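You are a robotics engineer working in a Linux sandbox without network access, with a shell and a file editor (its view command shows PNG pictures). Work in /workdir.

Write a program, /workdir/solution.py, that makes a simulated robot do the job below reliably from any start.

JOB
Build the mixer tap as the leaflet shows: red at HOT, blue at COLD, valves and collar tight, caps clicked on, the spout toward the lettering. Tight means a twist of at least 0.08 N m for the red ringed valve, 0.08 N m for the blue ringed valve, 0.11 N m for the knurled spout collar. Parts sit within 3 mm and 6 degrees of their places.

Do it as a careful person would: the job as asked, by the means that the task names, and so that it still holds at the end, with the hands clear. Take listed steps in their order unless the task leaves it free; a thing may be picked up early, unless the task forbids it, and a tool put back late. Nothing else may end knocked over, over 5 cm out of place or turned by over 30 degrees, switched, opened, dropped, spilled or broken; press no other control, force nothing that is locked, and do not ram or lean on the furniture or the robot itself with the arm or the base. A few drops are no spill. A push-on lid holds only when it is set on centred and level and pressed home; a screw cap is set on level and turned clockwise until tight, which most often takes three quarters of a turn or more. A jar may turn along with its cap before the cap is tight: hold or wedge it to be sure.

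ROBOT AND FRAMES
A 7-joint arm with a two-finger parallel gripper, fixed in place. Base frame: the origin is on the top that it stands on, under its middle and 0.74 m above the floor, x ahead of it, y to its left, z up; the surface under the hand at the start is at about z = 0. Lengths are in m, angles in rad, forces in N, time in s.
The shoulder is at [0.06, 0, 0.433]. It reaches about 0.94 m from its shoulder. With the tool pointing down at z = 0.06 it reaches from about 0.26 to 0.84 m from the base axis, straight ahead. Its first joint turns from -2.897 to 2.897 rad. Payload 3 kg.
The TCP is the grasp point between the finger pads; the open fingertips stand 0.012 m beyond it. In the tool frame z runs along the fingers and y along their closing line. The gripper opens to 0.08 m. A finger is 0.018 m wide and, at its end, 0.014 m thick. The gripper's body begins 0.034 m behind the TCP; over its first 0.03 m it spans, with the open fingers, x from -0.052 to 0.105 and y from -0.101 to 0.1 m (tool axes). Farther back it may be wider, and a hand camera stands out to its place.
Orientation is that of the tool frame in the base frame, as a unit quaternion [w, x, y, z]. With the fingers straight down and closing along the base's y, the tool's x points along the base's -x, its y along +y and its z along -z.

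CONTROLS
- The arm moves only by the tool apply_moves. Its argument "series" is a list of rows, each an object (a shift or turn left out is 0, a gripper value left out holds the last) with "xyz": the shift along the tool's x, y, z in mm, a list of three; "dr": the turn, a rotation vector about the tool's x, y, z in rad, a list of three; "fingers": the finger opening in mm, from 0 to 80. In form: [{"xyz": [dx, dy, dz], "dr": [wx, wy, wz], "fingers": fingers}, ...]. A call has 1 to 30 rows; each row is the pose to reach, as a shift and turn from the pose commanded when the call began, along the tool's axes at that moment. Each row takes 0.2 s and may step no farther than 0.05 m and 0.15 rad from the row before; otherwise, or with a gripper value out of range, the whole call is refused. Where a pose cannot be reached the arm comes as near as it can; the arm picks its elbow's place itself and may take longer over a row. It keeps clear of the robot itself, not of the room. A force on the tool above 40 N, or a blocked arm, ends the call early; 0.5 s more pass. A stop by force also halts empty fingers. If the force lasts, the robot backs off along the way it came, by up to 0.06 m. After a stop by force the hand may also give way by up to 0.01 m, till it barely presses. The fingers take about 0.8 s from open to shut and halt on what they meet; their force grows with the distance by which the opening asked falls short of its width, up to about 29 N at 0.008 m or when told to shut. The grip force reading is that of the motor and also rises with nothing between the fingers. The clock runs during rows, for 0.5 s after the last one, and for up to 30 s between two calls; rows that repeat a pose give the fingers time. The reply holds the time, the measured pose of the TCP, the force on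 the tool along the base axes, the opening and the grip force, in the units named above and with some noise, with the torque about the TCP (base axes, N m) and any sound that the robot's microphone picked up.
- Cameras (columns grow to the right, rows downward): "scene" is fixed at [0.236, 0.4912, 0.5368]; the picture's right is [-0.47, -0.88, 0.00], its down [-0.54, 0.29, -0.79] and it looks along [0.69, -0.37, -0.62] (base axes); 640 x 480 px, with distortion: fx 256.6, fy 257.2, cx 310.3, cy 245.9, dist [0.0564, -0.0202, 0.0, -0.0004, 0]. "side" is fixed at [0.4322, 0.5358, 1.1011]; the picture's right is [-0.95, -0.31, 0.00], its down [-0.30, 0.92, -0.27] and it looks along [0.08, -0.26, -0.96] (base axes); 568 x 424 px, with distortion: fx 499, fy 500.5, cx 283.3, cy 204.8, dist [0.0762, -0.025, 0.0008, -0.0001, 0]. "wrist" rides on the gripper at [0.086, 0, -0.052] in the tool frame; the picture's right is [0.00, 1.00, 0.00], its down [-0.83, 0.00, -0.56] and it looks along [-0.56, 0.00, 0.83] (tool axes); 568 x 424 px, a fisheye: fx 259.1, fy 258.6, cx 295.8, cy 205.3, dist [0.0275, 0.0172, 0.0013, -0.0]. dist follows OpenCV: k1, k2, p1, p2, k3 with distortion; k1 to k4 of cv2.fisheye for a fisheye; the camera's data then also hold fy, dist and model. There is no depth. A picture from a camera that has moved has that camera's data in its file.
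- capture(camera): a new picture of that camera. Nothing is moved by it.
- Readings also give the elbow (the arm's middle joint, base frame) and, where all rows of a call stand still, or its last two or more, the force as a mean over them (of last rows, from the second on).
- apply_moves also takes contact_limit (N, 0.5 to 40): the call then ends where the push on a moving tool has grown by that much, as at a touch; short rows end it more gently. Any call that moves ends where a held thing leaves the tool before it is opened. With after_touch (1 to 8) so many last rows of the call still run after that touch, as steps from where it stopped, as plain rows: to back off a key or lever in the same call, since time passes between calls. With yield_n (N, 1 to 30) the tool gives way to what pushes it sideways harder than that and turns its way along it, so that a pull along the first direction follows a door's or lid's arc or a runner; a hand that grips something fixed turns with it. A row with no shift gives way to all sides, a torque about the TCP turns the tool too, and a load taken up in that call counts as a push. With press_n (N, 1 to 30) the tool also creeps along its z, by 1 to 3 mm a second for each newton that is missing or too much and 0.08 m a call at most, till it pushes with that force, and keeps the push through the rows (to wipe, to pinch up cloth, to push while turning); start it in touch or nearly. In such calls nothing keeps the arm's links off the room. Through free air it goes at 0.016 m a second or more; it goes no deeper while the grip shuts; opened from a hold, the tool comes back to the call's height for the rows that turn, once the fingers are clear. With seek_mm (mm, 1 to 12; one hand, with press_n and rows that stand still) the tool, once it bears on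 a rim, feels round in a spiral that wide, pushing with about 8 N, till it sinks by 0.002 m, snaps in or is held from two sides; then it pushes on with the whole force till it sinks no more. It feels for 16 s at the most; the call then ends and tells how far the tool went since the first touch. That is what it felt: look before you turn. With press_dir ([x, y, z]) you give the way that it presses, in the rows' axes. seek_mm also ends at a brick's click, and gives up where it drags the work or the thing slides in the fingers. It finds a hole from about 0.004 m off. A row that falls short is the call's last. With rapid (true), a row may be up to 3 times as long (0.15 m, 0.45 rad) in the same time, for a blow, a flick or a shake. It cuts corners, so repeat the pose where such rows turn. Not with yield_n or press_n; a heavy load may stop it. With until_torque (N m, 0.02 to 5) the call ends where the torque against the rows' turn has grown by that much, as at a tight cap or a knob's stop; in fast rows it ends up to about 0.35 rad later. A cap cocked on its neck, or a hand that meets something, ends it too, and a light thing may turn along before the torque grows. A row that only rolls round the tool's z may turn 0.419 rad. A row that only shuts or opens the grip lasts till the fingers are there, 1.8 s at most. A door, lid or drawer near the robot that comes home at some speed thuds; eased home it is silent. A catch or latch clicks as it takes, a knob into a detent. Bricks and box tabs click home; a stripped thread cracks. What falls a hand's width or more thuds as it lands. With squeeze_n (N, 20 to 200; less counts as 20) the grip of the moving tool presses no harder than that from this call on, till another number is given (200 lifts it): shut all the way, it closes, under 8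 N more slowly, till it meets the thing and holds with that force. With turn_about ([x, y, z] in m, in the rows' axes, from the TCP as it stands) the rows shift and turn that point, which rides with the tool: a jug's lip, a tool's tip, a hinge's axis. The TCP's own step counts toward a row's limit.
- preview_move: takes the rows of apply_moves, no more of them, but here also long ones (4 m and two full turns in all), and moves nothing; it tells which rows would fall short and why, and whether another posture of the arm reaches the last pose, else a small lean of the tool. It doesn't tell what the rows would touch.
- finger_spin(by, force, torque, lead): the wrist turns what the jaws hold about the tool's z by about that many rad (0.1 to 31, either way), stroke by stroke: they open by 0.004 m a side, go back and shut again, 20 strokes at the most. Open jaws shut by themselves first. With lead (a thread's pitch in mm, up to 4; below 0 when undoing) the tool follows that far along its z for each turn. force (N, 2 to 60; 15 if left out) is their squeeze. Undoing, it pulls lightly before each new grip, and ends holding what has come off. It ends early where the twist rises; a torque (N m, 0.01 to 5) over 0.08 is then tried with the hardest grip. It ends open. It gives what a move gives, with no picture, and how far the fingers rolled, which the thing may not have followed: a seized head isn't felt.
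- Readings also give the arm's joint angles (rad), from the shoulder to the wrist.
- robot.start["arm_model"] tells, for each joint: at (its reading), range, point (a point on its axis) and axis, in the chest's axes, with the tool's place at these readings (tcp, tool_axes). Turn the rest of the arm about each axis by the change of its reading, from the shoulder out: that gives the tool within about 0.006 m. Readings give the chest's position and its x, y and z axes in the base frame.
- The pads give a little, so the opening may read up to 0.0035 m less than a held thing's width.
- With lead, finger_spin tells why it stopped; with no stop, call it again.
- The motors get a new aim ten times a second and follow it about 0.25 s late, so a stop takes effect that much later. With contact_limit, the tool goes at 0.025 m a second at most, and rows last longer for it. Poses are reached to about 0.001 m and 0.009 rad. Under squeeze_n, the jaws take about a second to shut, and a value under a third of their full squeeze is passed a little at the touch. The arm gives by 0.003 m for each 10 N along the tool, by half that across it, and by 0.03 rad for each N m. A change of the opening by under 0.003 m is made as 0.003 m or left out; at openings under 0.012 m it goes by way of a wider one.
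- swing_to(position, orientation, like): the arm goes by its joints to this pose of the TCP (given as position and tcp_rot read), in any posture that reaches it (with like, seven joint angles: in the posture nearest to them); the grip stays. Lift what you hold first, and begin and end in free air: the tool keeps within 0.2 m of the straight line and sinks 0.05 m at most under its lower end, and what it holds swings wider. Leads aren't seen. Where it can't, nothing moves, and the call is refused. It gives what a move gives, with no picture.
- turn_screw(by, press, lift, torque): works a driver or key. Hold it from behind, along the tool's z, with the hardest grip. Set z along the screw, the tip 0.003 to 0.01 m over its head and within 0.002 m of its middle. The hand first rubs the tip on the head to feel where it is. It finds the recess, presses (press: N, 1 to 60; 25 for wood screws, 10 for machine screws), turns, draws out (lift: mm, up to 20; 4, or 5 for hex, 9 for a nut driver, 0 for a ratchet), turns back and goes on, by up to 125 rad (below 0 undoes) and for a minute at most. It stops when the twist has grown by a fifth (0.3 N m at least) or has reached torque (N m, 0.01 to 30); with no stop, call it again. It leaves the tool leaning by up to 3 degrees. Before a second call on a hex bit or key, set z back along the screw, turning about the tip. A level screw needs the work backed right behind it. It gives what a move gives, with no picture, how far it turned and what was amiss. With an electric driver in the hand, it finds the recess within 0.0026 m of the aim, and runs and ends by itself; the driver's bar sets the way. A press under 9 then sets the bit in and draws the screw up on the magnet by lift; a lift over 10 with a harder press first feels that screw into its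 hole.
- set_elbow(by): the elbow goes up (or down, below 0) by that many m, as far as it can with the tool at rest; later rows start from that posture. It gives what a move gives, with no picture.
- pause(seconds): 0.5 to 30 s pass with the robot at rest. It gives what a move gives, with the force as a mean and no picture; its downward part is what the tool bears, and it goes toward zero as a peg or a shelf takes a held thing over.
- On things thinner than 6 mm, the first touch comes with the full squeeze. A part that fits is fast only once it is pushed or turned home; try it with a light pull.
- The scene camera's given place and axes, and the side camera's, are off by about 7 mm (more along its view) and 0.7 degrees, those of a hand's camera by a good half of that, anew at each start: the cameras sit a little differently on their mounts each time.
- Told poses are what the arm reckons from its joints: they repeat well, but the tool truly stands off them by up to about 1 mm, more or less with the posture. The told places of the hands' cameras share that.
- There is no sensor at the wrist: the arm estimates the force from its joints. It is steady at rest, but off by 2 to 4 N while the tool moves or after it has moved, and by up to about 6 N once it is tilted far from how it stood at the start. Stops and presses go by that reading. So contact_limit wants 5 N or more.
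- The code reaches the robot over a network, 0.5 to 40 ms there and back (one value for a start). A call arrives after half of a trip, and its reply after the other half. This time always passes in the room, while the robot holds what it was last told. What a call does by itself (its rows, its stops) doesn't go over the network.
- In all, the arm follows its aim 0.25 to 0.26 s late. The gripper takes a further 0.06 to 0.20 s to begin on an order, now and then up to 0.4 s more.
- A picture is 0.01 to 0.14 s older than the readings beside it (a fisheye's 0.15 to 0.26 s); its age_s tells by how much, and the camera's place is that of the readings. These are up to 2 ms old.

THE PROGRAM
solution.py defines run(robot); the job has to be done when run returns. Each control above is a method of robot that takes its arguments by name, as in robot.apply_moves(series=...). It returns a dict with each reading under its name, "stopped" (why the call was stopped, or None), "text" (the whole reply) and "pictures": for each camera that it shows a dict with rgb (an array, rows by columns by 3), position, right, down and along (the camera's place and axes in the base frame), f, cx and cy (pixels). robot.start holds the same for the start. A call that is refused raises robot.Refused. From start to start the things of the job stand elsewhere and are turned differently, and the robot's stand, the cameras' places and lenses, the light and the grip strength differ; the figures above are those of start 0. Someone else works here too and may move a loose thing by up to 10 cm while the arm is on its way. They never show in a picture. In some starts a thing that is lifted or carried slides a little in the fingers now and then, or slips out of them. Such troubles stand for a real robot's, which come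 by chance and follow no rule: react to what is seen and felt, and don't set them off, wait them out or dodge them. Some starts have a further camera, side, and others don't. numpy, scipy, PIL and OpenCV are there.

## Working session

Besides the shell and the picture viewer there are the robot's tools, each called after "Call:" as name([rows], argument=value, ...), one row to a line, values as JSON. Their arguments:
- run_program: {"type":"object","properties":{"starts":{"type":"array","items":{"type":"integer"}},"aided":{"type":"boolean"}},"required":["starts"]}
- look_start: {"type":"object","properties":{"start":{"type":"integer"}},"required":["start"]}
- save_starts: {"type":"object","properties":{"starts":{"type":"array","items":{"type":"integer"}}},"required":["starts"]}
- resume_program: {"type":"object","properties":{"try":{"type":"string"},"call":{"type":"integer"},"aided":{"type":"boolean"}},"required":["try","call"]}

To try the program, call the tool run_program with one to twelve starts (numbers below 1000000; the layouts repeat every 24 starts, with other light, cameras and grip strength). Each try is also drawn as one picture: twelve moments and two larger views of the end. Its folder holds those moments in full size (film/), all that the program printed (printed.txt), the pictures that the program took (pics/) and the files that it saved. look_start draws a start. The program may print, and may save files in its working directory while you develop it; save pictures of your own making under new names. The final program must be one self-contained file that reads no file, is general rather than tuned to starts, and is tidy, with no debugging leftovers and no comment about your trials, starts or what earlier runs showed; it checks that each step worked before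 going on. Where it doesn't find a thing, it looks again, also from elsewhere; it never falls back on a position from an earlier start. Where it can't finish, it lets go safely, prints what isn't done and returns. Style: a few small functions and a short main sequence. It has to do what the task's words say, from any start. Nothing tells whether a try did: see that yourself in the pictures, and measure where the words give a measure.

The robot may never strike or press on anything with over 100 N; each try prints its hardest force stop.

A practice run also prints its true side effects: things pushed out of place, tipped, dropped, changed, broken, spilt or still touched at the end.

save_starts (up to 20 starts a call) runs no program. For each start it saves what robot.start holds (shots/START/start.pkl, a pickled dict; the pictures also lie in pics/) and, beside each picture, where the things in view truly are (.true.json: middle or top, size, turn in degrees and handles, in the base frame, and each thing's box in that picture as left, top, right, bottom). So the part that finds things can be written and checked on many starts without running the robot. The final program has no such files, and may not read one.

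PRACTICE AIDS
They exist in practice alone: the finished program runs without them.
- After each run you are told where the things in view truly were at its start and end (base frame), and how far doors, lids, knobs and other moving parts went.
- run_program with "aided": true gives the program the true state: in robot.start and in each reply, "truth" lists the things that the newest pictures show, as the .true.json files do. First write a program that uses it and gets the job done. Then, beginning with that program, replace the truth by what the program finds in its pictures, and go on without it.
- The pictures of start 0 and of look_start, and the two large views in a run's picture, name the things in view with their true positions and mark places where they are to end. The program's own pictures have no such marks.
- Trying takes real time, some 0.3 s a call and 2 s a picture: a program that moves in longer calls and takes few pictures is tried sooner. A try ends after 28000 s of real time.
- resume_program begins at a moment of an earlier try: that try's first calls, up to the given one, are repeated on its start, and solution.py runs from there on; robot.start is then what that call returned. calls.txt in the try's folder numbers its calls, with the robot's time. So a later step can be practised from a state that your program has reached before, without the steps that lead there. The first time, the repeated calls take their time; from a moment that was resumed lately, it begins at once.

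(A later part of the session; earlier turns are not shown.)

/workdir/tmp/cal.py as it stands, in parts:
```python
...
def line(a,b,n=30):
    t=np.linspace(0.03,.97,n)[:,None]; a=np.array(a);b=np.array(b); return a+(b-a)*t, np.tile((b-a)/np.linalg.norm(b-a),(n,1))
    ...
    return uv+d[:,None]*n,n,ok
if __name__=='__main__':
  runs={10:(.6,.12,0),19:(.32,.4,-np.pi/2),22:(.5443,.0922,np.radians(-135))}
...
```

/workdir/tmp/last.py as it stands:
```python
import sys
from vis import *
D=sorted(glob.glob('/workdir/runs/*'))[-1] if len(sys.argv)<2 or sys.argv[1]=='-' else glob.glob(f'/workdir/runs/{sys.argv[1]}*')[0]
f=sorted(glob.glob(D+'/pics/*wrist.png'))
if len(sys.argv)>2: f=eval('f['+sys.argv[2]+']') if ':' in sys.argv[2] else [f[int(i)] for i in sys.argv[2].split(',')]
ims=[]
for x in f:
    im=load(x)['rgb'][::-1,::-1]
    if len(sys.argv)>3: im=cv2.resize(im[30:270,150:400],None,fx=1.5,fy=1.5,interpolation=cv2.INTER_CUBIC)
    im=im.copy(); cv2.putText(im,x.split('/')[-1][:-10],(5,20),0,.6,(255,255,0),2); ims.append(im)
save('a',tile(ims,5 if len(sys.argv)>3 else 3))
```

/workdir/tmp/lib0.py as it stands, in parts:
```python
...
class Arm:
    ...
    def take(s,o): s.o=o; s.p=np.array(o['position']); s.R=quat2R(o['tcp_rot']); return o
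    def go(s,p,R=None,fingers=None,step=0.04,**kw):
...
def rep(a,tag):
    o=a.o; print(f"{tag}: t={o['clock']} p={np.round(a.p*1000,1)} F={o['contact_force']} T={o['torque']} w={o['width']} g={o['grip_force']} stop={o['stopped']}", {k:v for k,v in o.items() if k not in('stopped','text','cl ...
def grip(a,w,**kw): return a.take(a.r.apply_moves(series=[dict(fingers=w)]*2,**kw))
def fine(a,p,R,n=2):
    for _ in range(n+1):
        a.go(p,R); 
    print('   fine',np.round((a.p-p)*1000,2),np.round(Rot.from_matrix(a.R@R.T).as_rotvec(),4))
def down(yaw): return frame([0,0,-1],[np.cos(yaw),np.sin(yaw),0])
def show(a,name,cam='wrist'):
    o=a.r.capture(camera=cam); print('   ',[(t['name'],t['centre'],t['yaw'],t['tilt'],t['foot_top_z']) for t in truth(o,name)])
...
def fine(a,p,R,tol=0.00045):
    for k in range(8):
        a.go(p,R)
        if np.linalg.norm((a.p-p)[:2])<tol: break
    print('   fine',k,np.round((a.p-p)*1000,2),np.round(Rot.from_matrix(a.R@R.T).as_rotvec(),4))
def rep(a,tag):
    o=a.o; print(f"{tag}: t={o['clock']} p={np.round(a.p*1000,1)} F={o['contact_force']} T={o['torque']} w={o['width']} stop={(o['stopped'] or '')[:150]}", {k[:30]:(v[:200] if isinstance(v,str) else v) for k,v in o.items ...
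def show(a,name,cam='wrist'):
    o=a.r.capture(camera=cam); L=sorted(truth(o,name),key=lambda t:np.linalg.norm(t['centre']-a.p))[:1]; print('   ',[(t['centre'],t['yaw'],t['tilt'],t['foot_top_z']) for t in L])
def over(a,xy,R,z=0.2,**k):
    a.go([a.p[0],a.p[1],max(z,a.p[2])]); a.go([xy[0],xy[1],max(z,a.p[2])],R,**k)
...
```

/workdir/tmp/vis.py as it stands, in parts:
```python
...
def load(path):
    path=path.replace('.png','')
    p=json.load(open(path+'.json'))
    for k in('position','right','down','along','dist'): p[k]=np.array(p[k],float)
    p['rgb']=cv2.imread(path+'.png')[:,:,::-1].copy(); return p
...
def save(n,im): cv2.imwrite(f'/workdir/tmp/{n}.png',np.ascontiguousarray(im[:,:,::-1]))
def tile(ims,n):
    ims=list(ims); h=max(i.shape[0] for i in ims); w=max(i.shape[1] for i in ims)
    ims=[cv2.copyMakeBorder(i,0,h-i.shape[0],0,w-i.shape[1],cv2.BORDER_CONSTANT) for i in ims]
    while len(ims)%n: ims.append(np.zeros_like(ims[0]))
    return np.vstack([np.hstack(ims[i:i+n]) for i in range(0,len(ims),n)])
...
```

View /workdir/tmp/a.png

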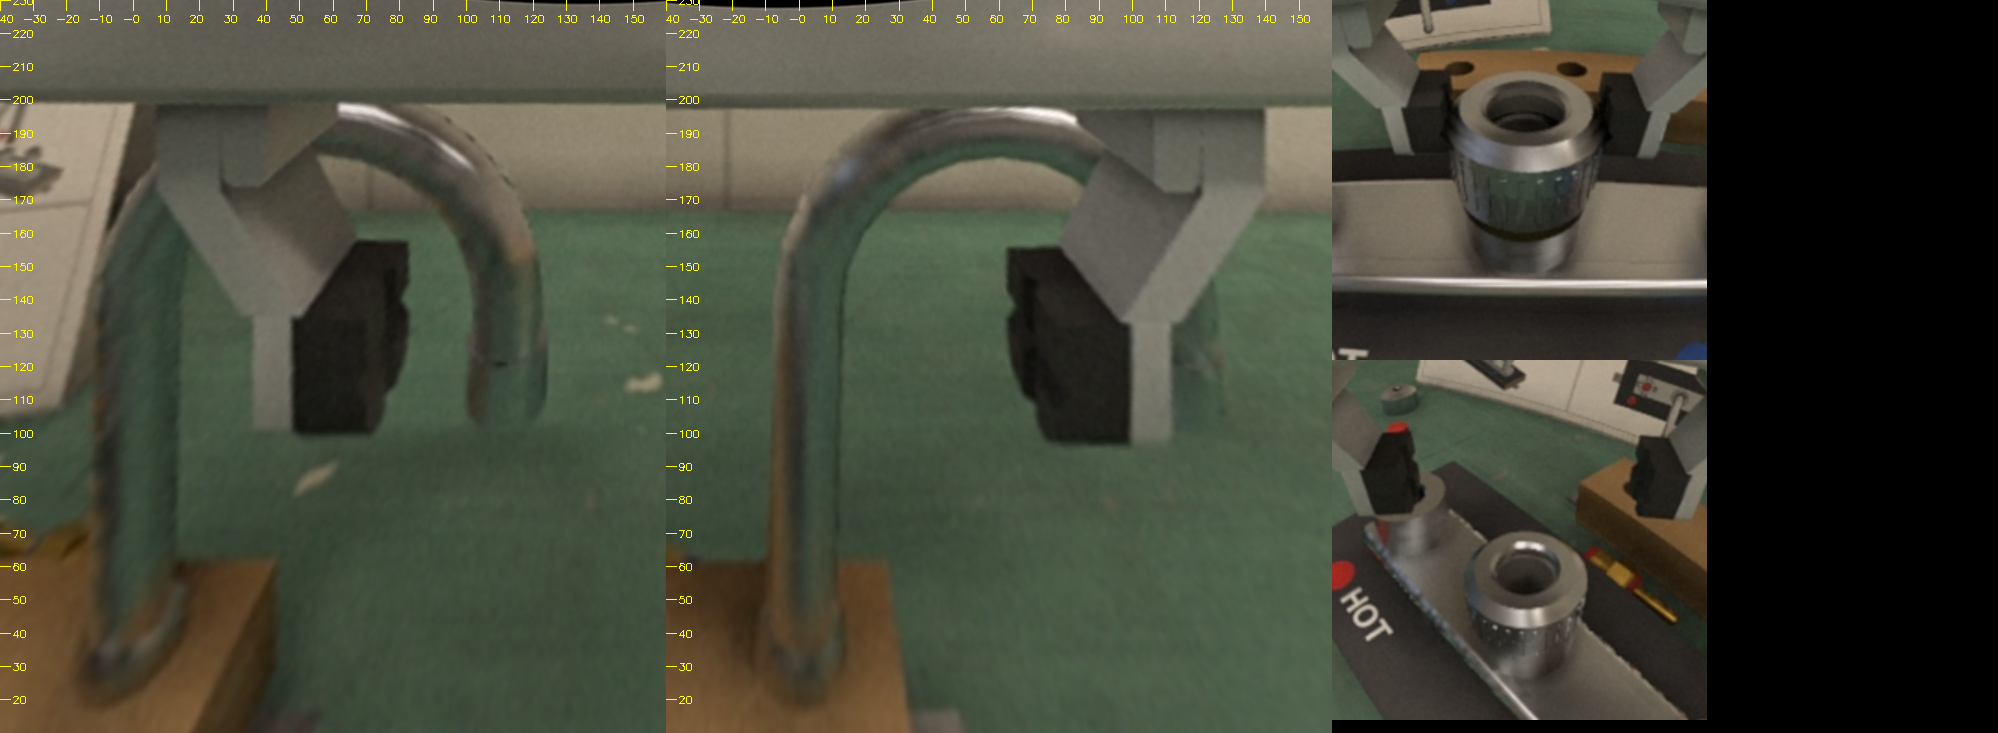

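```bash
cd /workdir
cat >> tmp/lib0.py <<'E'
def yaw(a): return round(float(np.degrees(np.arctan2(a.R[1,0],a.R[0,0]))),1)
E
cat tmp/lib0.py > solution.py; cat >> solution.py <<'E'
def run(robot):
    a=Arm(robot); R=down(np.pi); M=[0.32,0.40]
    over(a,M,R,0.25,fingers=56); fine(a,[*M,0.093],R)
    for by in (1.0,2.0,2.4,3,2):
        y0=yaw(a); a.take(robot.finger_spin(by=by,force=15,torque=0.2,lead=2)); print(by,y0,yaw(a)); rep(a,'spin'); show(a,'collar')
        a.go(a.p,R)
    print('== spout')
    R=down(np.pi/2); G=np.array([0.455,0.24-0.008,0.172])
    over(a,G[:2],R,0.27,fingers=50); fine(a,G,R); show(a,'swan'); grip(a,0); rep(a,'grip'); show(a,'swan')
    a.go(G+[0,0,0.05]); show(a,'swan'); rep(a,'up')
    R=down(0); H=np.array([0.32-0.008,0.4,0.168])
    over(a,H[:2],R,0.30); fine(a,H+[0,0,0.10],R); show(a,'swan')
    a.go(H+[0,0,0.05],R,step=.002,contact_limit=6); rep(a,'touch'); show(a,'swan')
    for p in (10,15,20,30):
        a.take(robot.apply_moves(series=[{}]*10,press_n=p)); rep(a,f'press{p}'); show(a,'swan')
    grip(a,50); a.go(a.p+[0,0,.06]); show(a,'swan')
E
```

```text
(no output)
```

Call:
resume_program(try="011_start19", call=52, aided=true)

```text
start 19: the program ran to its end; ended at 257 s after 60 calls; force stops 0; side effects: none; picture: runs/012_start19/film.png
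truly, at the start (base frame, m): valve shroud middle [0.43, 0.733, 0.012], turned -120.0 degrees; cross handle middle [0.241, 0.672, 0.009], turned -32.0 degrees; valve shroud middle [0.185, 0.388, 0.012], turned 127.0 degrees; cross handle middle [0.227, 0.078, 0.009], turned -3.0 degrees; spout bush middle [0.171, 0.536, 0.02], turned -33.0 degrees; swan neck spout middle [0.455, 0.184, 0.106], turned 0.0 degrees; red ringed valve middle [0.405, 0.4, 0.011], turned 3.0 degrees; red handle cap middle [0.397, 0.674, 0.007], turned -137.0 degrees; blue ringed valve middle [0.503, 0.31, 0.011], turned 162.0 degrees; blue handle cap middle [0.285, 0.156, 0.007], turned 8.0 degrees; knurled spout collar middle [0.363, -0.048, 0.014], turned 107.0 degrees
truly, at the end (base frame, m): valve shroud middle [0.43, 0.733, 0.012], turned -120.0 degrees; cross handle middle [0.241, 0.672, 0.009], turned -32.0 degrees; valve shroud middle [0.185, 0.388, 0.012], turned 127.0 degrees; cross handle middle [0.227, 0.078, 0.009], turned -3.0 degrees; spout bush middle [0.32, 0.4, 0.07], turned -48.0 degrees; swan neck spout middle [0.402, -0.073, 0.012], turned 126.0 degrees; red ringed valve middle [0.405, 0.4, 0.011], turned 3.0 degrees; red handle cap middle [0.397, 0.674, 0.007], turned -137.0 degrees; blue ringed valve middle [0.503, 0.31, 0.011], turned 162.0 degrees; blue handle cap middle [0.285, 0.156, 0.007], turned 8.0 degrees; knurled spout collar middle [0.32, 0.4, 0.082], turned 106.0 degrees; leaflet middle [0.623, 0.601, 0.133], turned -76.0 degrees
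04, 0.11, -0.1] w=0.0617 stop=the twist at the wrist rose to the torque asked for {'mean force': [2.15, -0.08, -0.25], 'fingers rolled': 0.0, 'strokes': 2}
    [([0.32, 0.4, 0.082], 106.0, 0, [0.068, 0.095])]
2 -180.0 179.9
spin: t=219.6 p=[322.1 400.1  92.9] F=[2.5, 1.4, 0.6] T=[-0.23, 0.31, -0.05] w=0.0617 stop=the twist at the wrist rose to the torque asked for {'mean force': [2.74, 1.35, 0.52], 'fingers rolled': 0.0, 'strokes': 2}
    [([0.32, 0.4, 0.082], 106.0, 0, [0.068, 0.095])]
== spout
   fine 6 [ 0.4  0.1 -0.4] [-0.0085 -0.0028  0.0028]
    [([0.455, 0.184, 0.106], 0.0, 1, [0.004, 0.208])]
grip: t=233.7 p=[455.4 232.1 171.6] F=[3.5, 0.9, -0.1] T=[-0.16, 0.23, 0.09] w=0.0208 stop= {'mean force': [3.55, 0.69, -0.03]}
    [([0.455, 0.184, 0.106], 0.0, 1, [0.003, 0.208])]
    [([0.455, 0.184, 0.156], 0.0, 1, [0.054, 0.259])]
up: t=234.6 p=[454.8 232.2 221.7] F=[1.0, 0.7, -2.0] T=[-0.04, -0.04, 0.03] w=0.0208 stop= {}
   fine 7 [ 81.1 -99.4  32.1] [0.0145 0.0103 0.8915]
    [([0.361, 0.264, 0.234], -39.0, 2, [0.131, 0.337])]
touch: t=248.2 p=[392.  297.8 296.6] F=[3.1, 0.9, -1.9] T=[-0.06, 0.15, 0.05] w=0.0208 stop= {'out of reach, approached as fa': 'row 2 (row 2: joint 2, 7 at its end (1 is at the shoulder); short by 0.004 m and 0.017 rad)'}
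    [([0.36, 0.262, 0.231], -40.0, 3, [0.127, 0.334])]
press10: t=250.8 p=[392.1 297.2 272.7] F=[2.3, 0.7, 0.0] T=[-0.06, 0.06, 0.24] w=0.0208 stop= {'mean force': [2.73, 0.71, -0.91]}
    [([0.36, 0.262, 0.207], -40.0, 3, [0.104, 0.31])]
press15: t=252.7 p=[392.3 296.3 253.7] F=[2.8, 0.6, -1.5] T=[-0.16, 0.0, 0.14] w=0.0208 stop= {'mean force': [2.71, 0.92, -0.87], 'out of reach, approached as fa': 'row 7 (row 7: joint 2, 7 at its end (1 is at the shoulder); short by 0.0 m and 0.0 rad)'}
    [([0.362, 0.263, 0.185], -39.0, 5, [0.079, 0.292])]
press20: t=253.8 p=[392.3 295.5 241.7] F=[3.5, 1.8, 0.3] T=[-0.28, 0.17, 0.11] w=0.0208 stop= {'mean force': [2.68, 1.22, -0.33], 'out of reach, approached as fa': 'row 3 (row 3: joint 2, 7 at its end (1 is at the shoulder); short by 0.0 m and 0.0 rad)'}
    [([0.362, 0.262, 0.173], -39.0, 5, [0.067, 0.28])]
press30: t=254.9 p=[392.9 294.2 229.5] F=[2.1, 1.6, -1.2] T=[-0.18, 0.04, 0.13] w=0.0208 stop= {'mean force': [2.48, 1.29, -1.1], 'out of reach, approached as fa': 'row 3 (row 3: joint 2, 7 at its end (1 is at the shoulder); short by 0.0 m and 0.0 rad)'}
    [([0.363, 0.261, 0.161], -39.0, 5, [0.054, 0.267])]
    [([0.402, -0.073, 0.012], 126.0, 91, [-0.003, 0.028])]
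```

```bash
cd /workdir; D=$(ls -d runs/* | tail -1); head -18 $D/printed.txt | cut -c1-280; cd tmp; python3 last.py - -9,-7,-6,-5,-2,-1
```

```text
   fine 1 [-0.2 -0.3  0.3] [ 0.004 -0.004  0.   ]
1.0 180.0 165.1
spin: t=165.8 p=[320.6 399.7  93.2] F=[2.2, 2.2, 0.8] T=[-0.29, 0.03, -0.05] w=0.0637 stop=the twist at the wrist rose to the torque asked for {'mean force': [2.07, 2.1, 0.88], 'fingers rolled': 0.785, 'strokes': 2}
    [([0.32, 0.4, 0.082], 108.0, 0, [0.068, 0.095])]
2.0 -179.5 177.1
spin: t=179.3 p=[321.  399.8  93.5] F=[0.8, 0.3, -0.2] T=[0.04, -0.12, 0.03] w=0.062 stop=the twist at the wrist rose to the torque asked for {'mean force': [0.88, 0.38, -0.14], 'fingers rolled': 0.035, 'strokes': 2}
    [([0.32, 0.4, 0.082], 106.0, 0, [0.068, 0.095])]
2.4 179.9 179.3
spin: t=192.6 p=[321.2 399.9  93.4] F=[2.2, 1.0, 0.8] T=[-0.27, 0.18, -0.01] w=0.0617 stop=the twist at the wrist rose to the torque asked for {'mean force': [2.38, 1.05, 0.9], 'fingers rolled': 0.0, 'strokes': 2}
    [([0.32, 0.4, 0.082], 106.0, 0, [0.068, 0.095])]
3 179.9 -180.0
spin: t=206.1 p=[322.  400.1  93. ] F=[1.9, -0.1, -0.1] T=[-0.04, 0.11, -0.1] w=0.0617 stop=the twist at the wrist rose to the torque asked for {'mean force': [2.15, -0.08, -0.25], 'fingers rolled': 0.0, 'strokes': 2}
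    [([0.32, 0.4, 0.082], 106.0, 0, [0.068, 0.095])]
2 -180.0 179.9
spin: t=219.6 p=[322.1 400.1  92.9] F=[2.5, 1.4, 0.6] T=[-0.23, 0.31, -0.05] w=0.0617 stop=the twist at the wrist rose to the torque asked for {'mean force': [2.74, 1.35, 0.52], 'fingers rolled': 0.0, 'strokes': 2}
    [([0.32, 0.4, 0.082], 106.0, 0, [0.068, 0.095])]
== spout
   fine 6 [ 0.4  0.1 -0.4] [-0.0085 -0.0028  0.0028]
```

View /workdir/tmp/a.png

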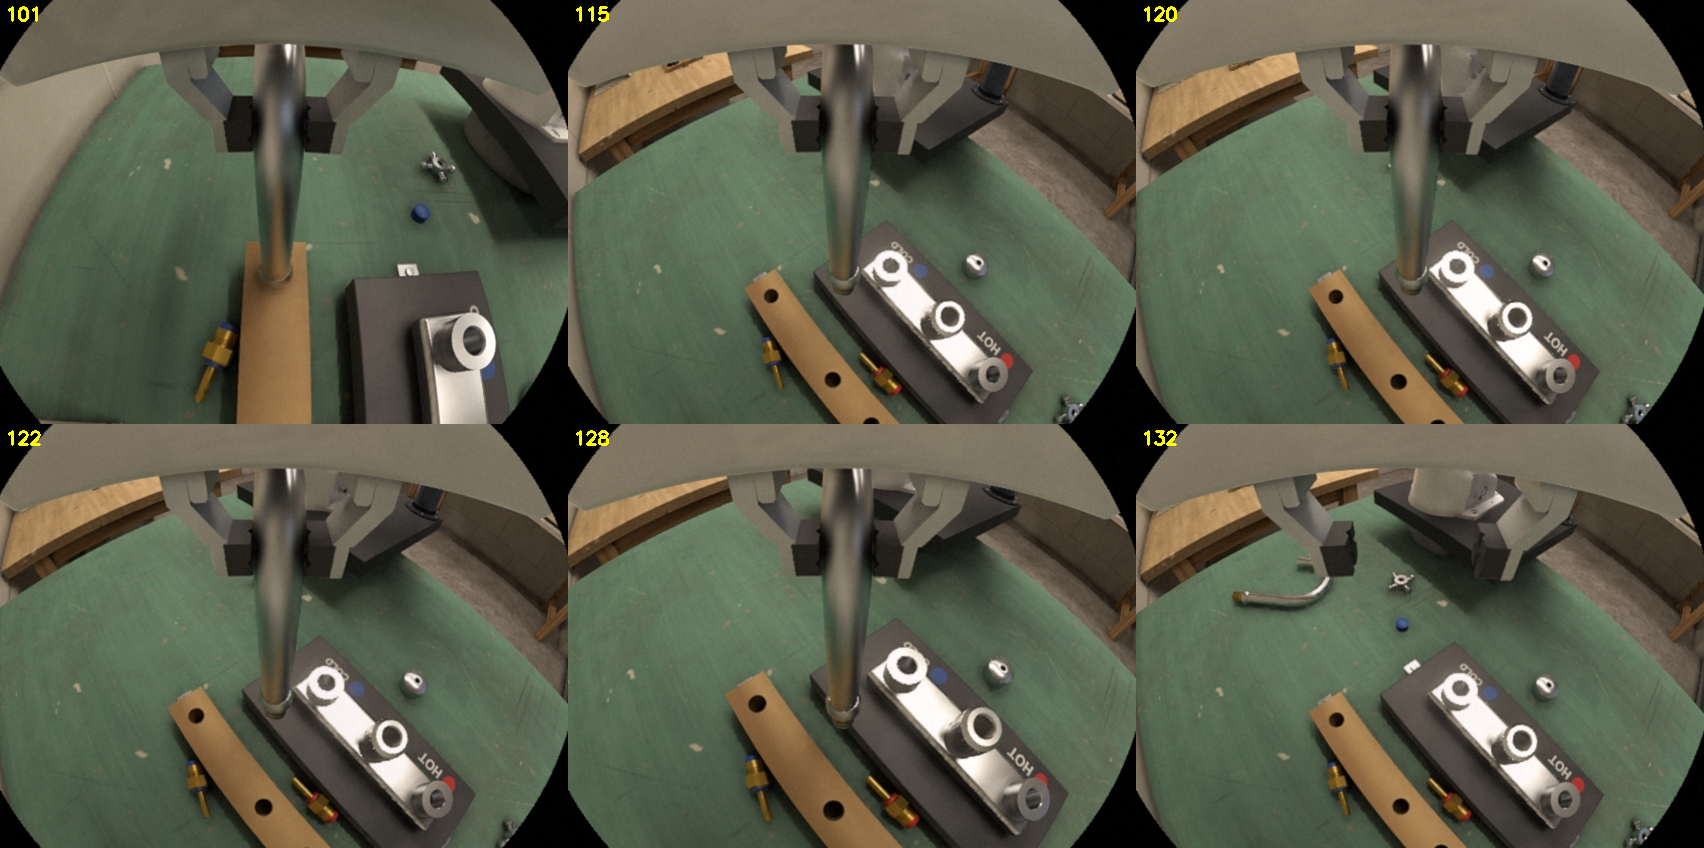

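```bash
cd /workdir
grep -n swan -c runs/012_start19/printed.txt; sed -n '66,76p' runs/012_start19/calls.txt
cat tmp/lib0.py > solution.py; cat >> solution.py <<'E'
def run(robot):
    a=Arm(robot); R=down(np.pi); M=[0.32,0.40]
    print('== spout')
    R=down(-np.pi/2); G=np.array([0.455,0.24-0.008,0.172])
    over(a,G[:2],R,0.27,fingers=50); fine(a,G,R); show(a,'swan'); grip(a,0); rep(a,'grip'); show(a,'swan')
    a.go(G+[0,0,0.05]); show(a,'swan'); rep(a,'up')
    R=down(np.pi); H=np.array([0.32-0.008,0.4,0.168])
    over(a,H[:2],R,0.30); fine(a,H+[0,0,0.10],R); show(a,'swan'); show(a,'swan','scene')
    a.go(H+[0,0,0.05],R,step=.002,contact_limit=6); rep(a,'touch'); show(a,'swan')
    for p in (10,15,20,30):
        a.take(robot.apply_moves(series=[{}]*10,press_n=p)); rep(a,f'press{p}'); show(a,'swan')
    grip(a,50); a.go(a.p+[0,0,.06]); show(a,'swan'); show(a,'swan','scene')
E
```

```text
0
66 206.1 s finger_spin
67 206.1 s capture
68 206.8 s apply_moves
69 219.6 s finger_spin
70 219.6 s capture
71 220.3 s apply_moves
72 221.8 s apply_moves
73 227.0 s apply_moves
74 228.1 s apply_moves
75 228.8 s apply_moves
76 229.5 s apply_moves
```

Call:
resume_program(try="012_start19", call=71, aided=true)

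```text
start 19: the program ran to its end; ended at 249 s after 28 calls; force stops 0; side effects: tap spout on the floor; picture: runs/013_start19/film.png
truly, at the start (base frame, m): valve shroud middle [0.43, 0.733, 0.012], turned -120.0 degrees; cross handle middle [0.241, 0.672, 0.009], turned -32.0 degrees; valve shroud middle [0.185, 0.388, 0.012], turned 127.0 degrees; cross handle middle [0.227, 0.078, 0.009], turned -3.0 degrees; spout bush middle [0.171, 0.536, 0.02], turned -33.0 degrees; swan neck spout middle [0.455, 0.184, 0.106], turned 0.0 degrees; red ringed valve middle [0.405, 0.4, 0.011], turned 3.0 degrees; red handle cap middle [0.397, 0.674, 0.007], turned -137.0 degrees; blue ringed valve middle [0.503, 0.31, 0.011], turned 162.0 degrees; blue handle cap middle [0.285, 0.156, 0.007], turned 8.0 degrees; knurled spout collar middle [0.363, -0.048, 0.014], turned 107.0 degrees
truly, at the end (base frame, m): valve shroud middle [0.43, 0.733, 0.012], turned -120.0 degrees; cross handle middle [0.241, 0.672, 0.009], turned -32.0 degrees; valve shroud middle [0.186, 0.389, 0.012], turned 127.0 degrees; cross handle middle [0.227, 0.078, 0.009], turned -3.0 degrees; spout bush middle [0.32, 0.4, 0.07], turned -48.0 degrees; swan neck spout middle [-0.959, 0.002, -0.678], turned 166.0 degrees; red ringed valve middle [0.405, 0.4, 0.011], turned 3.0 degrees; red handle cap middle [0.397, 0.674, 0.007], turned -137.0 degrees; blue ringed valve middle [0.503, 0.31, 0.011], turned 162.0 degrees; blue handle cap middle [0.285, 0.156, 0.007], turned 8.0 degrees; knurled spout collar middle [0.32, 0.4, 0.082], turned 106.0 degrees; leaflet middle [0.623, 0.601, 0.133], turned -76.0 degrees
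== spout
   fine 0 [0.2 0.4 0.1] [ 0.0028  0.     -0.0057]
    [([0.455, 0.184, 0.106], 0.0, 1, [0.004, 0.208])]
grip: t=228.1 p=[455.2 232.4 172.1] F=[2.3, 0.3, 0.1] T=[-0.1, 0.1, 0.06] w=0.0208 stop= {'mean force': [2.28, 0.14, 0.08]}
    [([0.455, 0.184, 0.106], 0.0, 1, [0.004, 0.208])]
    [([0.454, 0.183, 0.156], 0.0, 1, [0.053, 0.258])]
up: t=229.0 p=[454.7 232.1 222.1] F=[4.2, 0.8, -3.6] T=[-0.03, 0.3, 0.01] w=0.0208 stop= {}
   fine 1 [ 0.1  0.4 -0.9] [-0.006  0.004  0.002]
    [([0.269, 0.4, 0.197], -90.0, 6, [0.089, 0.304])]
    [([0.269, 0.4, 0.197], -90.0, 6, [0.089, 0.304])]
touch: t=235.9 p=[312.3 400.6 260.5] F=[2.5, 1.4, 0.3] T=[-0.24, 0.14, 0.04] w=0.0208 stop=stopped in row 5: the force on the tool changed by as much as was asked; the commanded pose now lies on the row's line, as far along as the tool got {}
    [([0.269, 0.4, 0.19], -90.0, 6, [0.083, 0.298])]
press10: t=238.4 p=[311.9 400.9 260.4] F=[1.9, 0.1, 8.5] T=[-0.26, 0.17, -0.03] w=0.0208 stop= {'mean force': [1.69, 1.21, 7.5]}
    [([0.269, 0.4, 0.19], -90.0, 6, [0.082, 0.298])]
press15: t=241.0 p=[311.8 401.1 260.3] F=[-0.3, -0.3, 12.5] T=[-0.33, 0.14, -0.04] w=0.0208 stop= {'mean force': [-0.46, -0.28, 12.41]}
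    [([0.269, 0.401, 0.19], -90.0, 6, [0.082, 0.298])]
press20: t=243.5 p=[312.3 401.3 260.7] F=[-1.3, -0.2, 17.5] T=[-0.32, 0.2, -0.05] w=0.0208 stop= {'mean force': [-1.29, -0.12, 17.51]}
    [([0.269, 0.401, 0.19], -90.0, 6, [0.082, 0.298])]
press30: t=246.0 p=[312.8 402.8 258.9] F=[-1.8, 1.5, 25.8] T=[-0.32, 0.23, -0.06] w=0.0208 stop= {'mean force': [-1.96, -0.42, 26.35]}
    [([0.269, 0.401, 0.19], -88.0, 6, [0.082, 0.298])]
    [([-0.956, 0.001, -0.678], 165.0, 77, [-0.767, -0.589])]
    [([-0.959, 0.002, -0.678], 166.0, 76, [-0.769, -0.588])]
```

```bash
cd /workdir; D=$(ls -d runs/* | tail -1); head -12 $D/printed.txt | cut -c1-280; cd tmp; python3 last.py - -9,-7,-6
```

```text
== spout
   fine 0 [0.2 0.4 0.1] [ 0.0028  0.     -0.0057]
    [([0.455, 0.184, 0.106], 0.0, 1, [0.004, 0.208])]
grip: t=228.1 p=[455.2 232.4 172.1] F=[2.3, 0.3, 0.1] T=[-0.1, 0.1, 0.06] w=0.0208 stop= {'mean force': [2.28, 0.14, 0.08]}
    [([0.455, 0.184, 0.106], 0.0, 1, [0.004, 0.208])]
    [([0.454, 0.183, 0.156], 0.0, 1, [0.053, 0.258])]
up: t=229.0 p=[454.7 232.1 222.1] F=[4.2, 0.8, -3.6] T=[-0.03, 0.3, 0.01] w=0.0208 stop= {}
   fine 1 [ 0.1  0.4 -0.9] [-0.006  0.004  0.002]
    [([0.269, 0.4, 0.197], -90.0, 6, [0.089, 0.304])]
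    [([0.269, 0.4, 0.197], -90.0, 6, [0.089, 0.304])]
touch: t=235.9 p=[312.3 400.6 260.5] F=[2.5, 1.4, 0.3] T=[-0.24, 0.14, 0.04] w=0.0208 stop=stopped in row 5: the force on the tool changed by as much as was asked; the commanded pose now lies on the row's line, as far along as the tool got {}
    [([0.269, 0.4, 0.19], -90.0, 6, [0.083, 0.298])]
```

View /workdir/tmp/a.png

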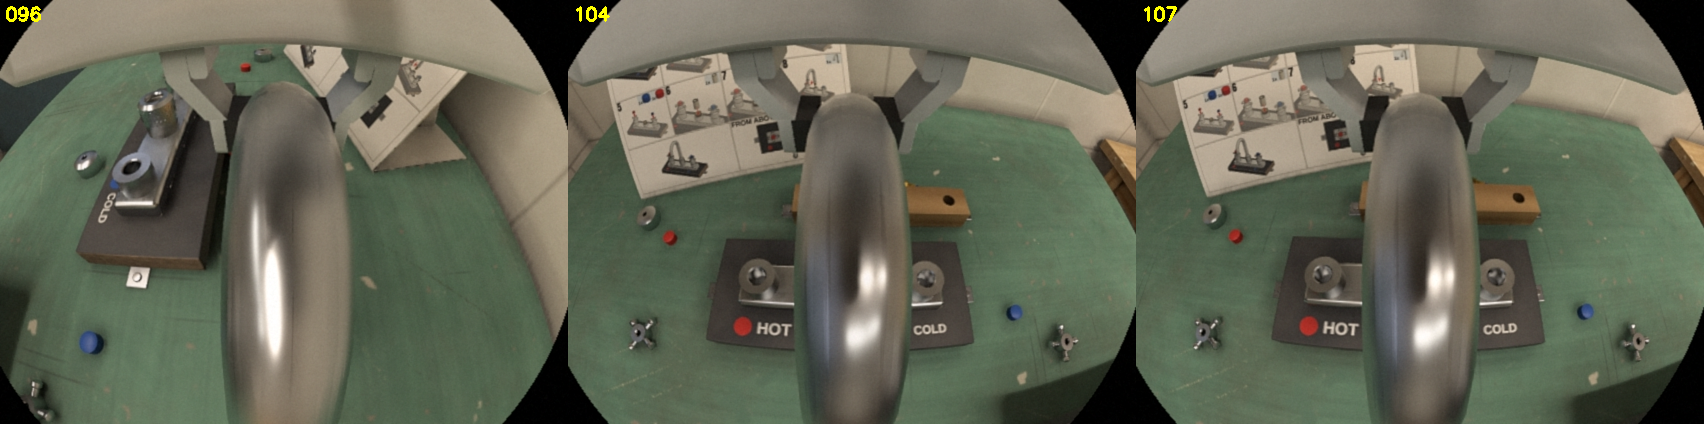

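```bash
cd /workdir
cat tmp/lib0.py > solution.py; cat >> solution.py <<'E'
def run(robot):
    a=Arm(robot); R=down(np.pi); M=[0.32,0.40]
    R=down(np.pi/2); G=np.array([0.455,0.24-0.038,0.195])
    over(a,G[:2],R,0.27,fingers=50); fine(a,G,R); show(a,'swan'); grip(a,0); rep(a,'grip'); show(a,'swan')
    a.go(G+[0,0,0.05]); show(a,'swan'); a.take(robot.pause(seconds=10)); rep(a,'up'); show(a,'swan')
    H=np.array([0.32-0.038,0.4,0.191])
    over(a,[0.4,0.3],down(np.pi),0.34); over(a,[0.4,0.3],down(1.5*np.pi),0.34); R=down(0); over(a,H[:2],R,0.34); fine(a,H+[0,0,0.10],R); show(a,'swan'); show(a,'swan','scene')
    a.go(H+[0,0,0.05],R,step=.002,contact_limit=6); rep(a,'touch'); show(a,'swan')
    for p in (6,10,15,20):
        a.take(robot.apply_moves(series=[{}]*10,press_n=p)); rep(a,f'press{p}'); show(a,'swan')
E
```

```text
(no output)
```

Call:
resume_program(try="012_start19", call=71, aided=true)

```text
start 19: the program ran to its end; ended at 271 s after 34 calls; force stops 0; side effects: tap spout is still touched; picture: runs/014_start19/film.png
truly, at the start (base frame, m): valve shroud middle [0.43, 0.733, 0.012], turned -120.0 degrees; cross handle middle [0.241, 0.672, 0.009], turned -32.0 degrees; valve shroud middle [0.185, 0.388, 0.012], turned 127.0 degrees; cross handle middle [0.227, 0.078, 0.009], turned -3.0 degrees; spout bush middle [0.171, 0.536, 0.02], turned -33.0 degrees; swan neck spout middle [0.455, 0.184, 0.106], turned 0.0 degrees; red ringed valve middle [0.405, 0.4, 0.011], turned 3.0 degrees; red handle cap middle [0.397, 0.674, 0.007], turned -137.0 degrees; blue ringed valve middle [0.503, 0.31, 0.011], turned 162.0 degrees; blue handle cap middle [0.285, 0.156, 0.007], turned 8.0 degrees; knurled spout collar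 middle [0.363, -0.048, 0.014], turned 107.0 degrees
truly, at the end (base frame, m): valve shroud middle [0.43, 0.733, 0.012], turned -120.0 degrees; cross handle middle [0.241, 0.672, 0.009], turned -32.0 degrees; valve shroud middle [0.185, 0.388, 0.012], turned 127.0 degrees; cross handle middle [0.227, 0.078, 0.009], turned -3.0 degrees; swan neck spout middle [0.264, 0.401, 0.165], turned -90.0 degrees; red ringed valve middle [0.405, 0.4, 0.011], turned 3.0 degrees; red handle cap middle [0.397, 0.674, 0.007], turned -137.0 degrees; blue ringed valve middle [0.503, 0.31, 0.011], turned 162.0 degrees; blue handle cap middle [0.285, 0.156, 0.007], turned 8.0 degrees; knurled spout collar middle [0.32, 0.4, 0.082], turned 106.0 degrees; leaflet middle [0.623, 0.601, 0.133], turned -76.0 degrees
   fine 4 [-0.4  0.  -0.2] [-0.0071 -0.0014 -0.0014]
    [([0.455, 0.184, 0.106], 0.0, 1, [0.004, 0.208])]
grip: t=231.5 p=[454.5 202.2 194.9] F=[2.4, 1.3, -0.3] T=[-0.17, 0.31, -0.01] w=0.0208 stop= {'mean force': [2.26, 1.2, -0.27]}
    [([0.455, 0.184, 0.106], 0.0, 1, [0.004, 0.208])]
    [([0.456, 0.183, 0.157], 0.0, 1, [0.054, 0.259])]
up: t=242.9 p=[455.6 201.2 245.3] F=[2.5, 1.2, -3.8] T=[-0.12, 0.16, -0.02] w=0.0208 stop= {'mean force': [2.46, 1.18, -3.9]}
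    [([0.456, 0.183, 0.157], 0.0, 1, [0.054, 0.259])]
   fine 1 [0.1 0.1 1.2] [-0.004 -0.004  0.006]
    [([0.265, 0.4, 0.203], -90.0, 2, [0.1, 0.306])]
    [([0.265, 0.4, 0.203], -90.0, 2, [0.1, 0.306])]
touch: t=260.6 p=[280.8 400.3 254. ] F=[1.6, 1.5, -1.6] T=[-0.31, 0.09, 0.17] w=0.0208 stop=stopped in row 21: the force on the tool changed by as much as was asked; the commanded pose now lies on the row's line, as far along as the tool got {}
    [([0.264, 0.4, 0.165], -90.0, 2, [0.062, 0.268])]
press6: t=263.1 p=[280.8 400.7 253.7] F=[1.1, 0.0, 4.0] T=[-0.36, 0.14, 0.15] w=0.0208 stop= {'mean force': [1.02, 0.23, 4.11]}
    [([0.264, 0.401, 0.165], -90.0, 2, [0.062, 0.268])]
press10: t=265.6 p=[281.2 400.8 253.8] F=[0.1, 0.2, 7.8] T=[-0.55, 0.14, 0.05] w=0.0208 stop= {'mean force': [0.1, 0.05, 7.62]}
    [([0.264, 0.401, 0.165], -90.0, 2, [0.062, 0.268])]
press15: t=268.2 p=[281.3 401.2 253.8] F=[0.5, -0.9, 13.1] T=[-0.45, 0.25, 0.03] w=0.0208 stop= {'mean force': [0.47, -0.54, 12.76]}
    [([0.264, 0.401, 0.165], -90.0, 2, [0.062, 0.268])]
press20: t=270.7 p=[281.6 402.  253.5] F=[-0.8, -1.1, 19.4] T=[-0.42, 0.25, 0.01] w=0.0208 stop= {'mean force': [-0.55, -0.89, 17.88]}
    [([0.264, 0.401, 0.165], -90.0, 2, [0.062, 0.268])]
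```

```bash
cd /workdir; D=$(ls -d runs/* | tail -1); head -10 $D/printed.txt | cut -c1-280; cd tmp; python3 last.py - -10,-8,-7,-6,-5,-1 z
```

```text
   fine 4 [-0.4  0.  -0.2] [-0.0071 -0.0014 -0.0014]
    [([0.455, 0.184, 0.106], 0.0, 1, [0.004, 0.208])]
grip: t=231.5 p=[454.5 202.2 194.9] F=[2.4, 1.3, -0.3] T=[-0.17, 0.31, -0.01] w=0.0208 stop= {'mean force': [2.26, 1.2, -0.27]}
    [([0.455, 0.184, 0.106], 0.0, 1, [0.004, 0.208])]
    [([0.456, 0.183, 0.157], 0.0, 1, [0.054, 0.259])]
up: t=242.9 p=[455.6 201.2 245.3] F=[2.5, 1.2, -3.8] T=[-0.12, 0.16, -0.02] w=0.0208 stop= {'mean force': [2.46, 1.18, -3.9]}
    [([0.456, 0.183, 0.157], 0.0, 1, [0.054, 0.259])]
   fine 1 [0.1 0.1 1.2] [-0.004 -0.004  0.006]
    [([0.265, 0.4, 0.203], -90.0, 2, [0.1, 0.306])]
    [([0.265, 0.4, 0.203], -90.0, 2, [0.1, 0.306])]
```

View /workdir/tmp/a.png

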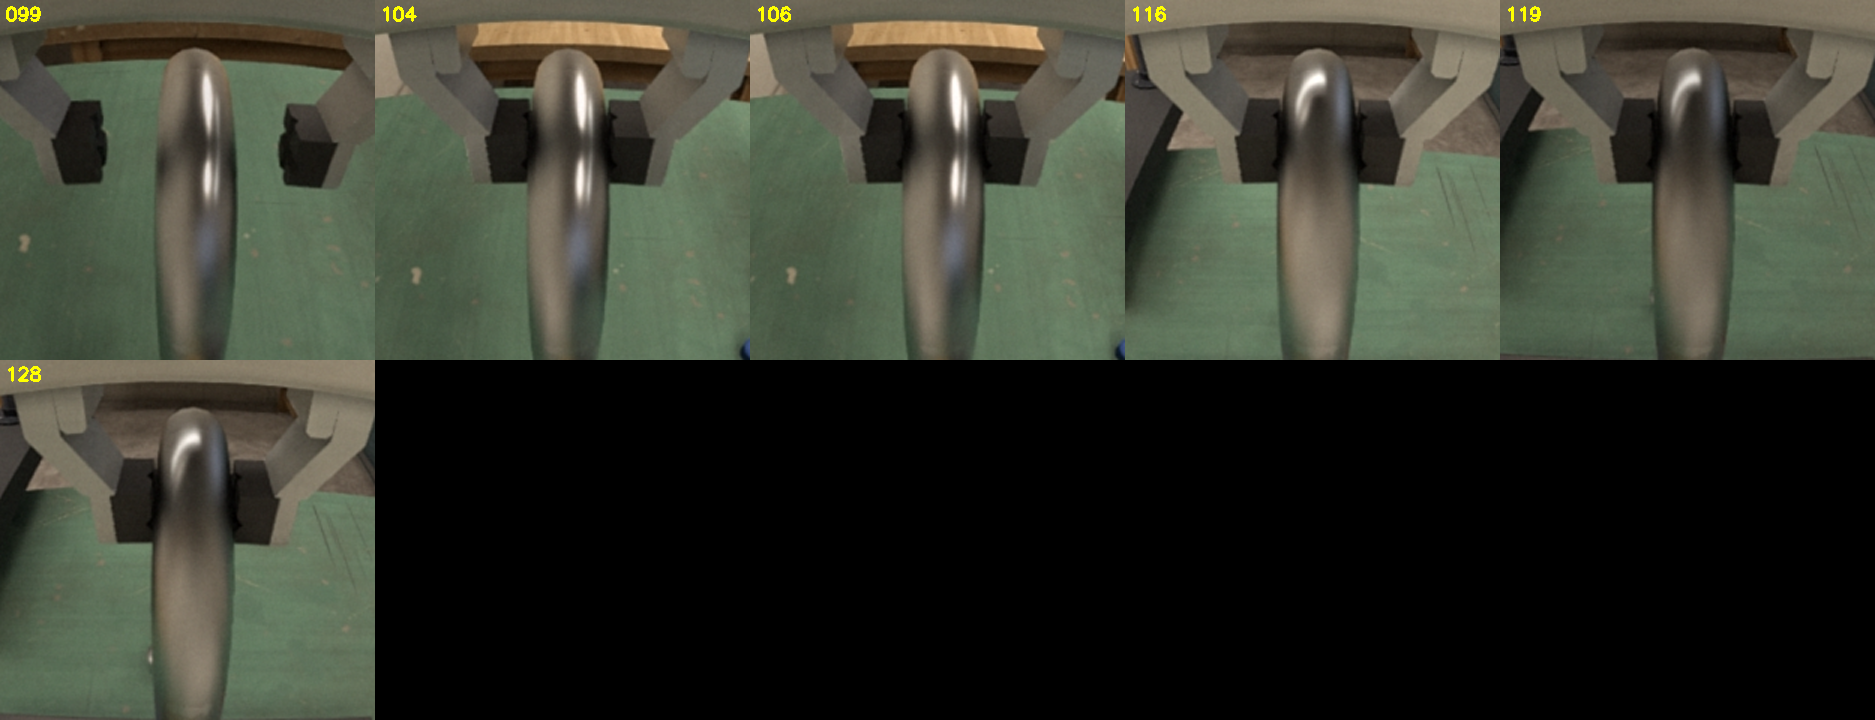

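```bash
cd /workdir
cat > tmp/lay.py <<'E'
from vis import *
from scipy.spatial.transform import Rotation as Rot
def layout(s):
    T={}
    for f in glob.glob(f'/workdir/shots/{s}/pics/*.true.json'):
        for t in json.load(open(f))['things']: T[(t['name'],tuple(t['centre']))]=t
    T=list(T.values()); sp=[t for t in T if 'swan' in t['name']][0]
    yaw=np.radians(sp['yaw']-90); R=Rot.from_rotvec([0,0,yaw]).as_matrix()
    return np.array([*sp['centre'][:2],0])-R@[0.216,0.135,0],R,yaw,T
if __name__=='__main__':
  ims=[]
  for s in range(24):
    c,R,yaw,T=layout(s); im=np.full((250,320,3),255,np.uint8); k=290
    px=lambda p:(int(160+k*p[0]),int(125-k*p[1]))
    loc=lambda p:R.T@(np.array([p[0],p[1],0])-c)
    cv2.rectangle(im,px([-.16,-.07]),px([.16,.07]),(90,90,90),-1); cv2.rectangle(im,px([-.07,.11]),px([.19,.16]),(200,150,80),-1); cv2.line(im,px([.16,.135]),px([.28,.135]),(0,0,0),3)
    cv2.fillPoly(im,[np.array([px(loc(p)) for p in [(-.2,-.13),(.15,-.13),(.15,.22),(-.2,.22)]])],(190,190,190)); cv2.circle(im,px(loc((.06,0))),int(k*.78),(0,200,0),1);cv2.circle(im,px(loc((.06,0))),int(k*.2),(0,200,0),1)
    for t in T:
        p=loc(t['centre']); n=t['name']; col=(255,0,0) if 'red ' in n else (0,0,255) if 'blue' in n else (0,0,0)
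        a=np.radians(t['yaw'])-yaw
        if 'ringed' in n and t['tilt']>30:
            d=np.array([np.sin(a),-np.cos(a),0]); cv2.line(im,px(p-.03*d),px(p),col,6); cv2.line(im,px(p),px(p+.034*d),col,2)
        elif 'leaflet' in n:
            e=np.array([np.cos(a),np.sin(a),0]); f=np.array([-e[1],e[0],0]); cv2.polylines(im,[np.array([px(p+i*.21*e+j*.096*f) for i,j in[(1,1),(1,-1),(-1,-1),(-1,1)]])],True,(0,0,0))
        elif 'swan' not in n: cv2.circle(im,px(p),int(k*t['size'][0]/2),col,1 if 'handle'==n[-6:] else -1)
    cv2.putText(im,f'{s} ({len(T)})',(5,20),0,.6,(0,0,0),2); cv2.rectangle(im,(0,0),(319,249),(0,0,0)); ims.append(im)
  save('a',tile(ims,6))
E
cd tmp; python3 lay.py
```

```text
(no output)
```

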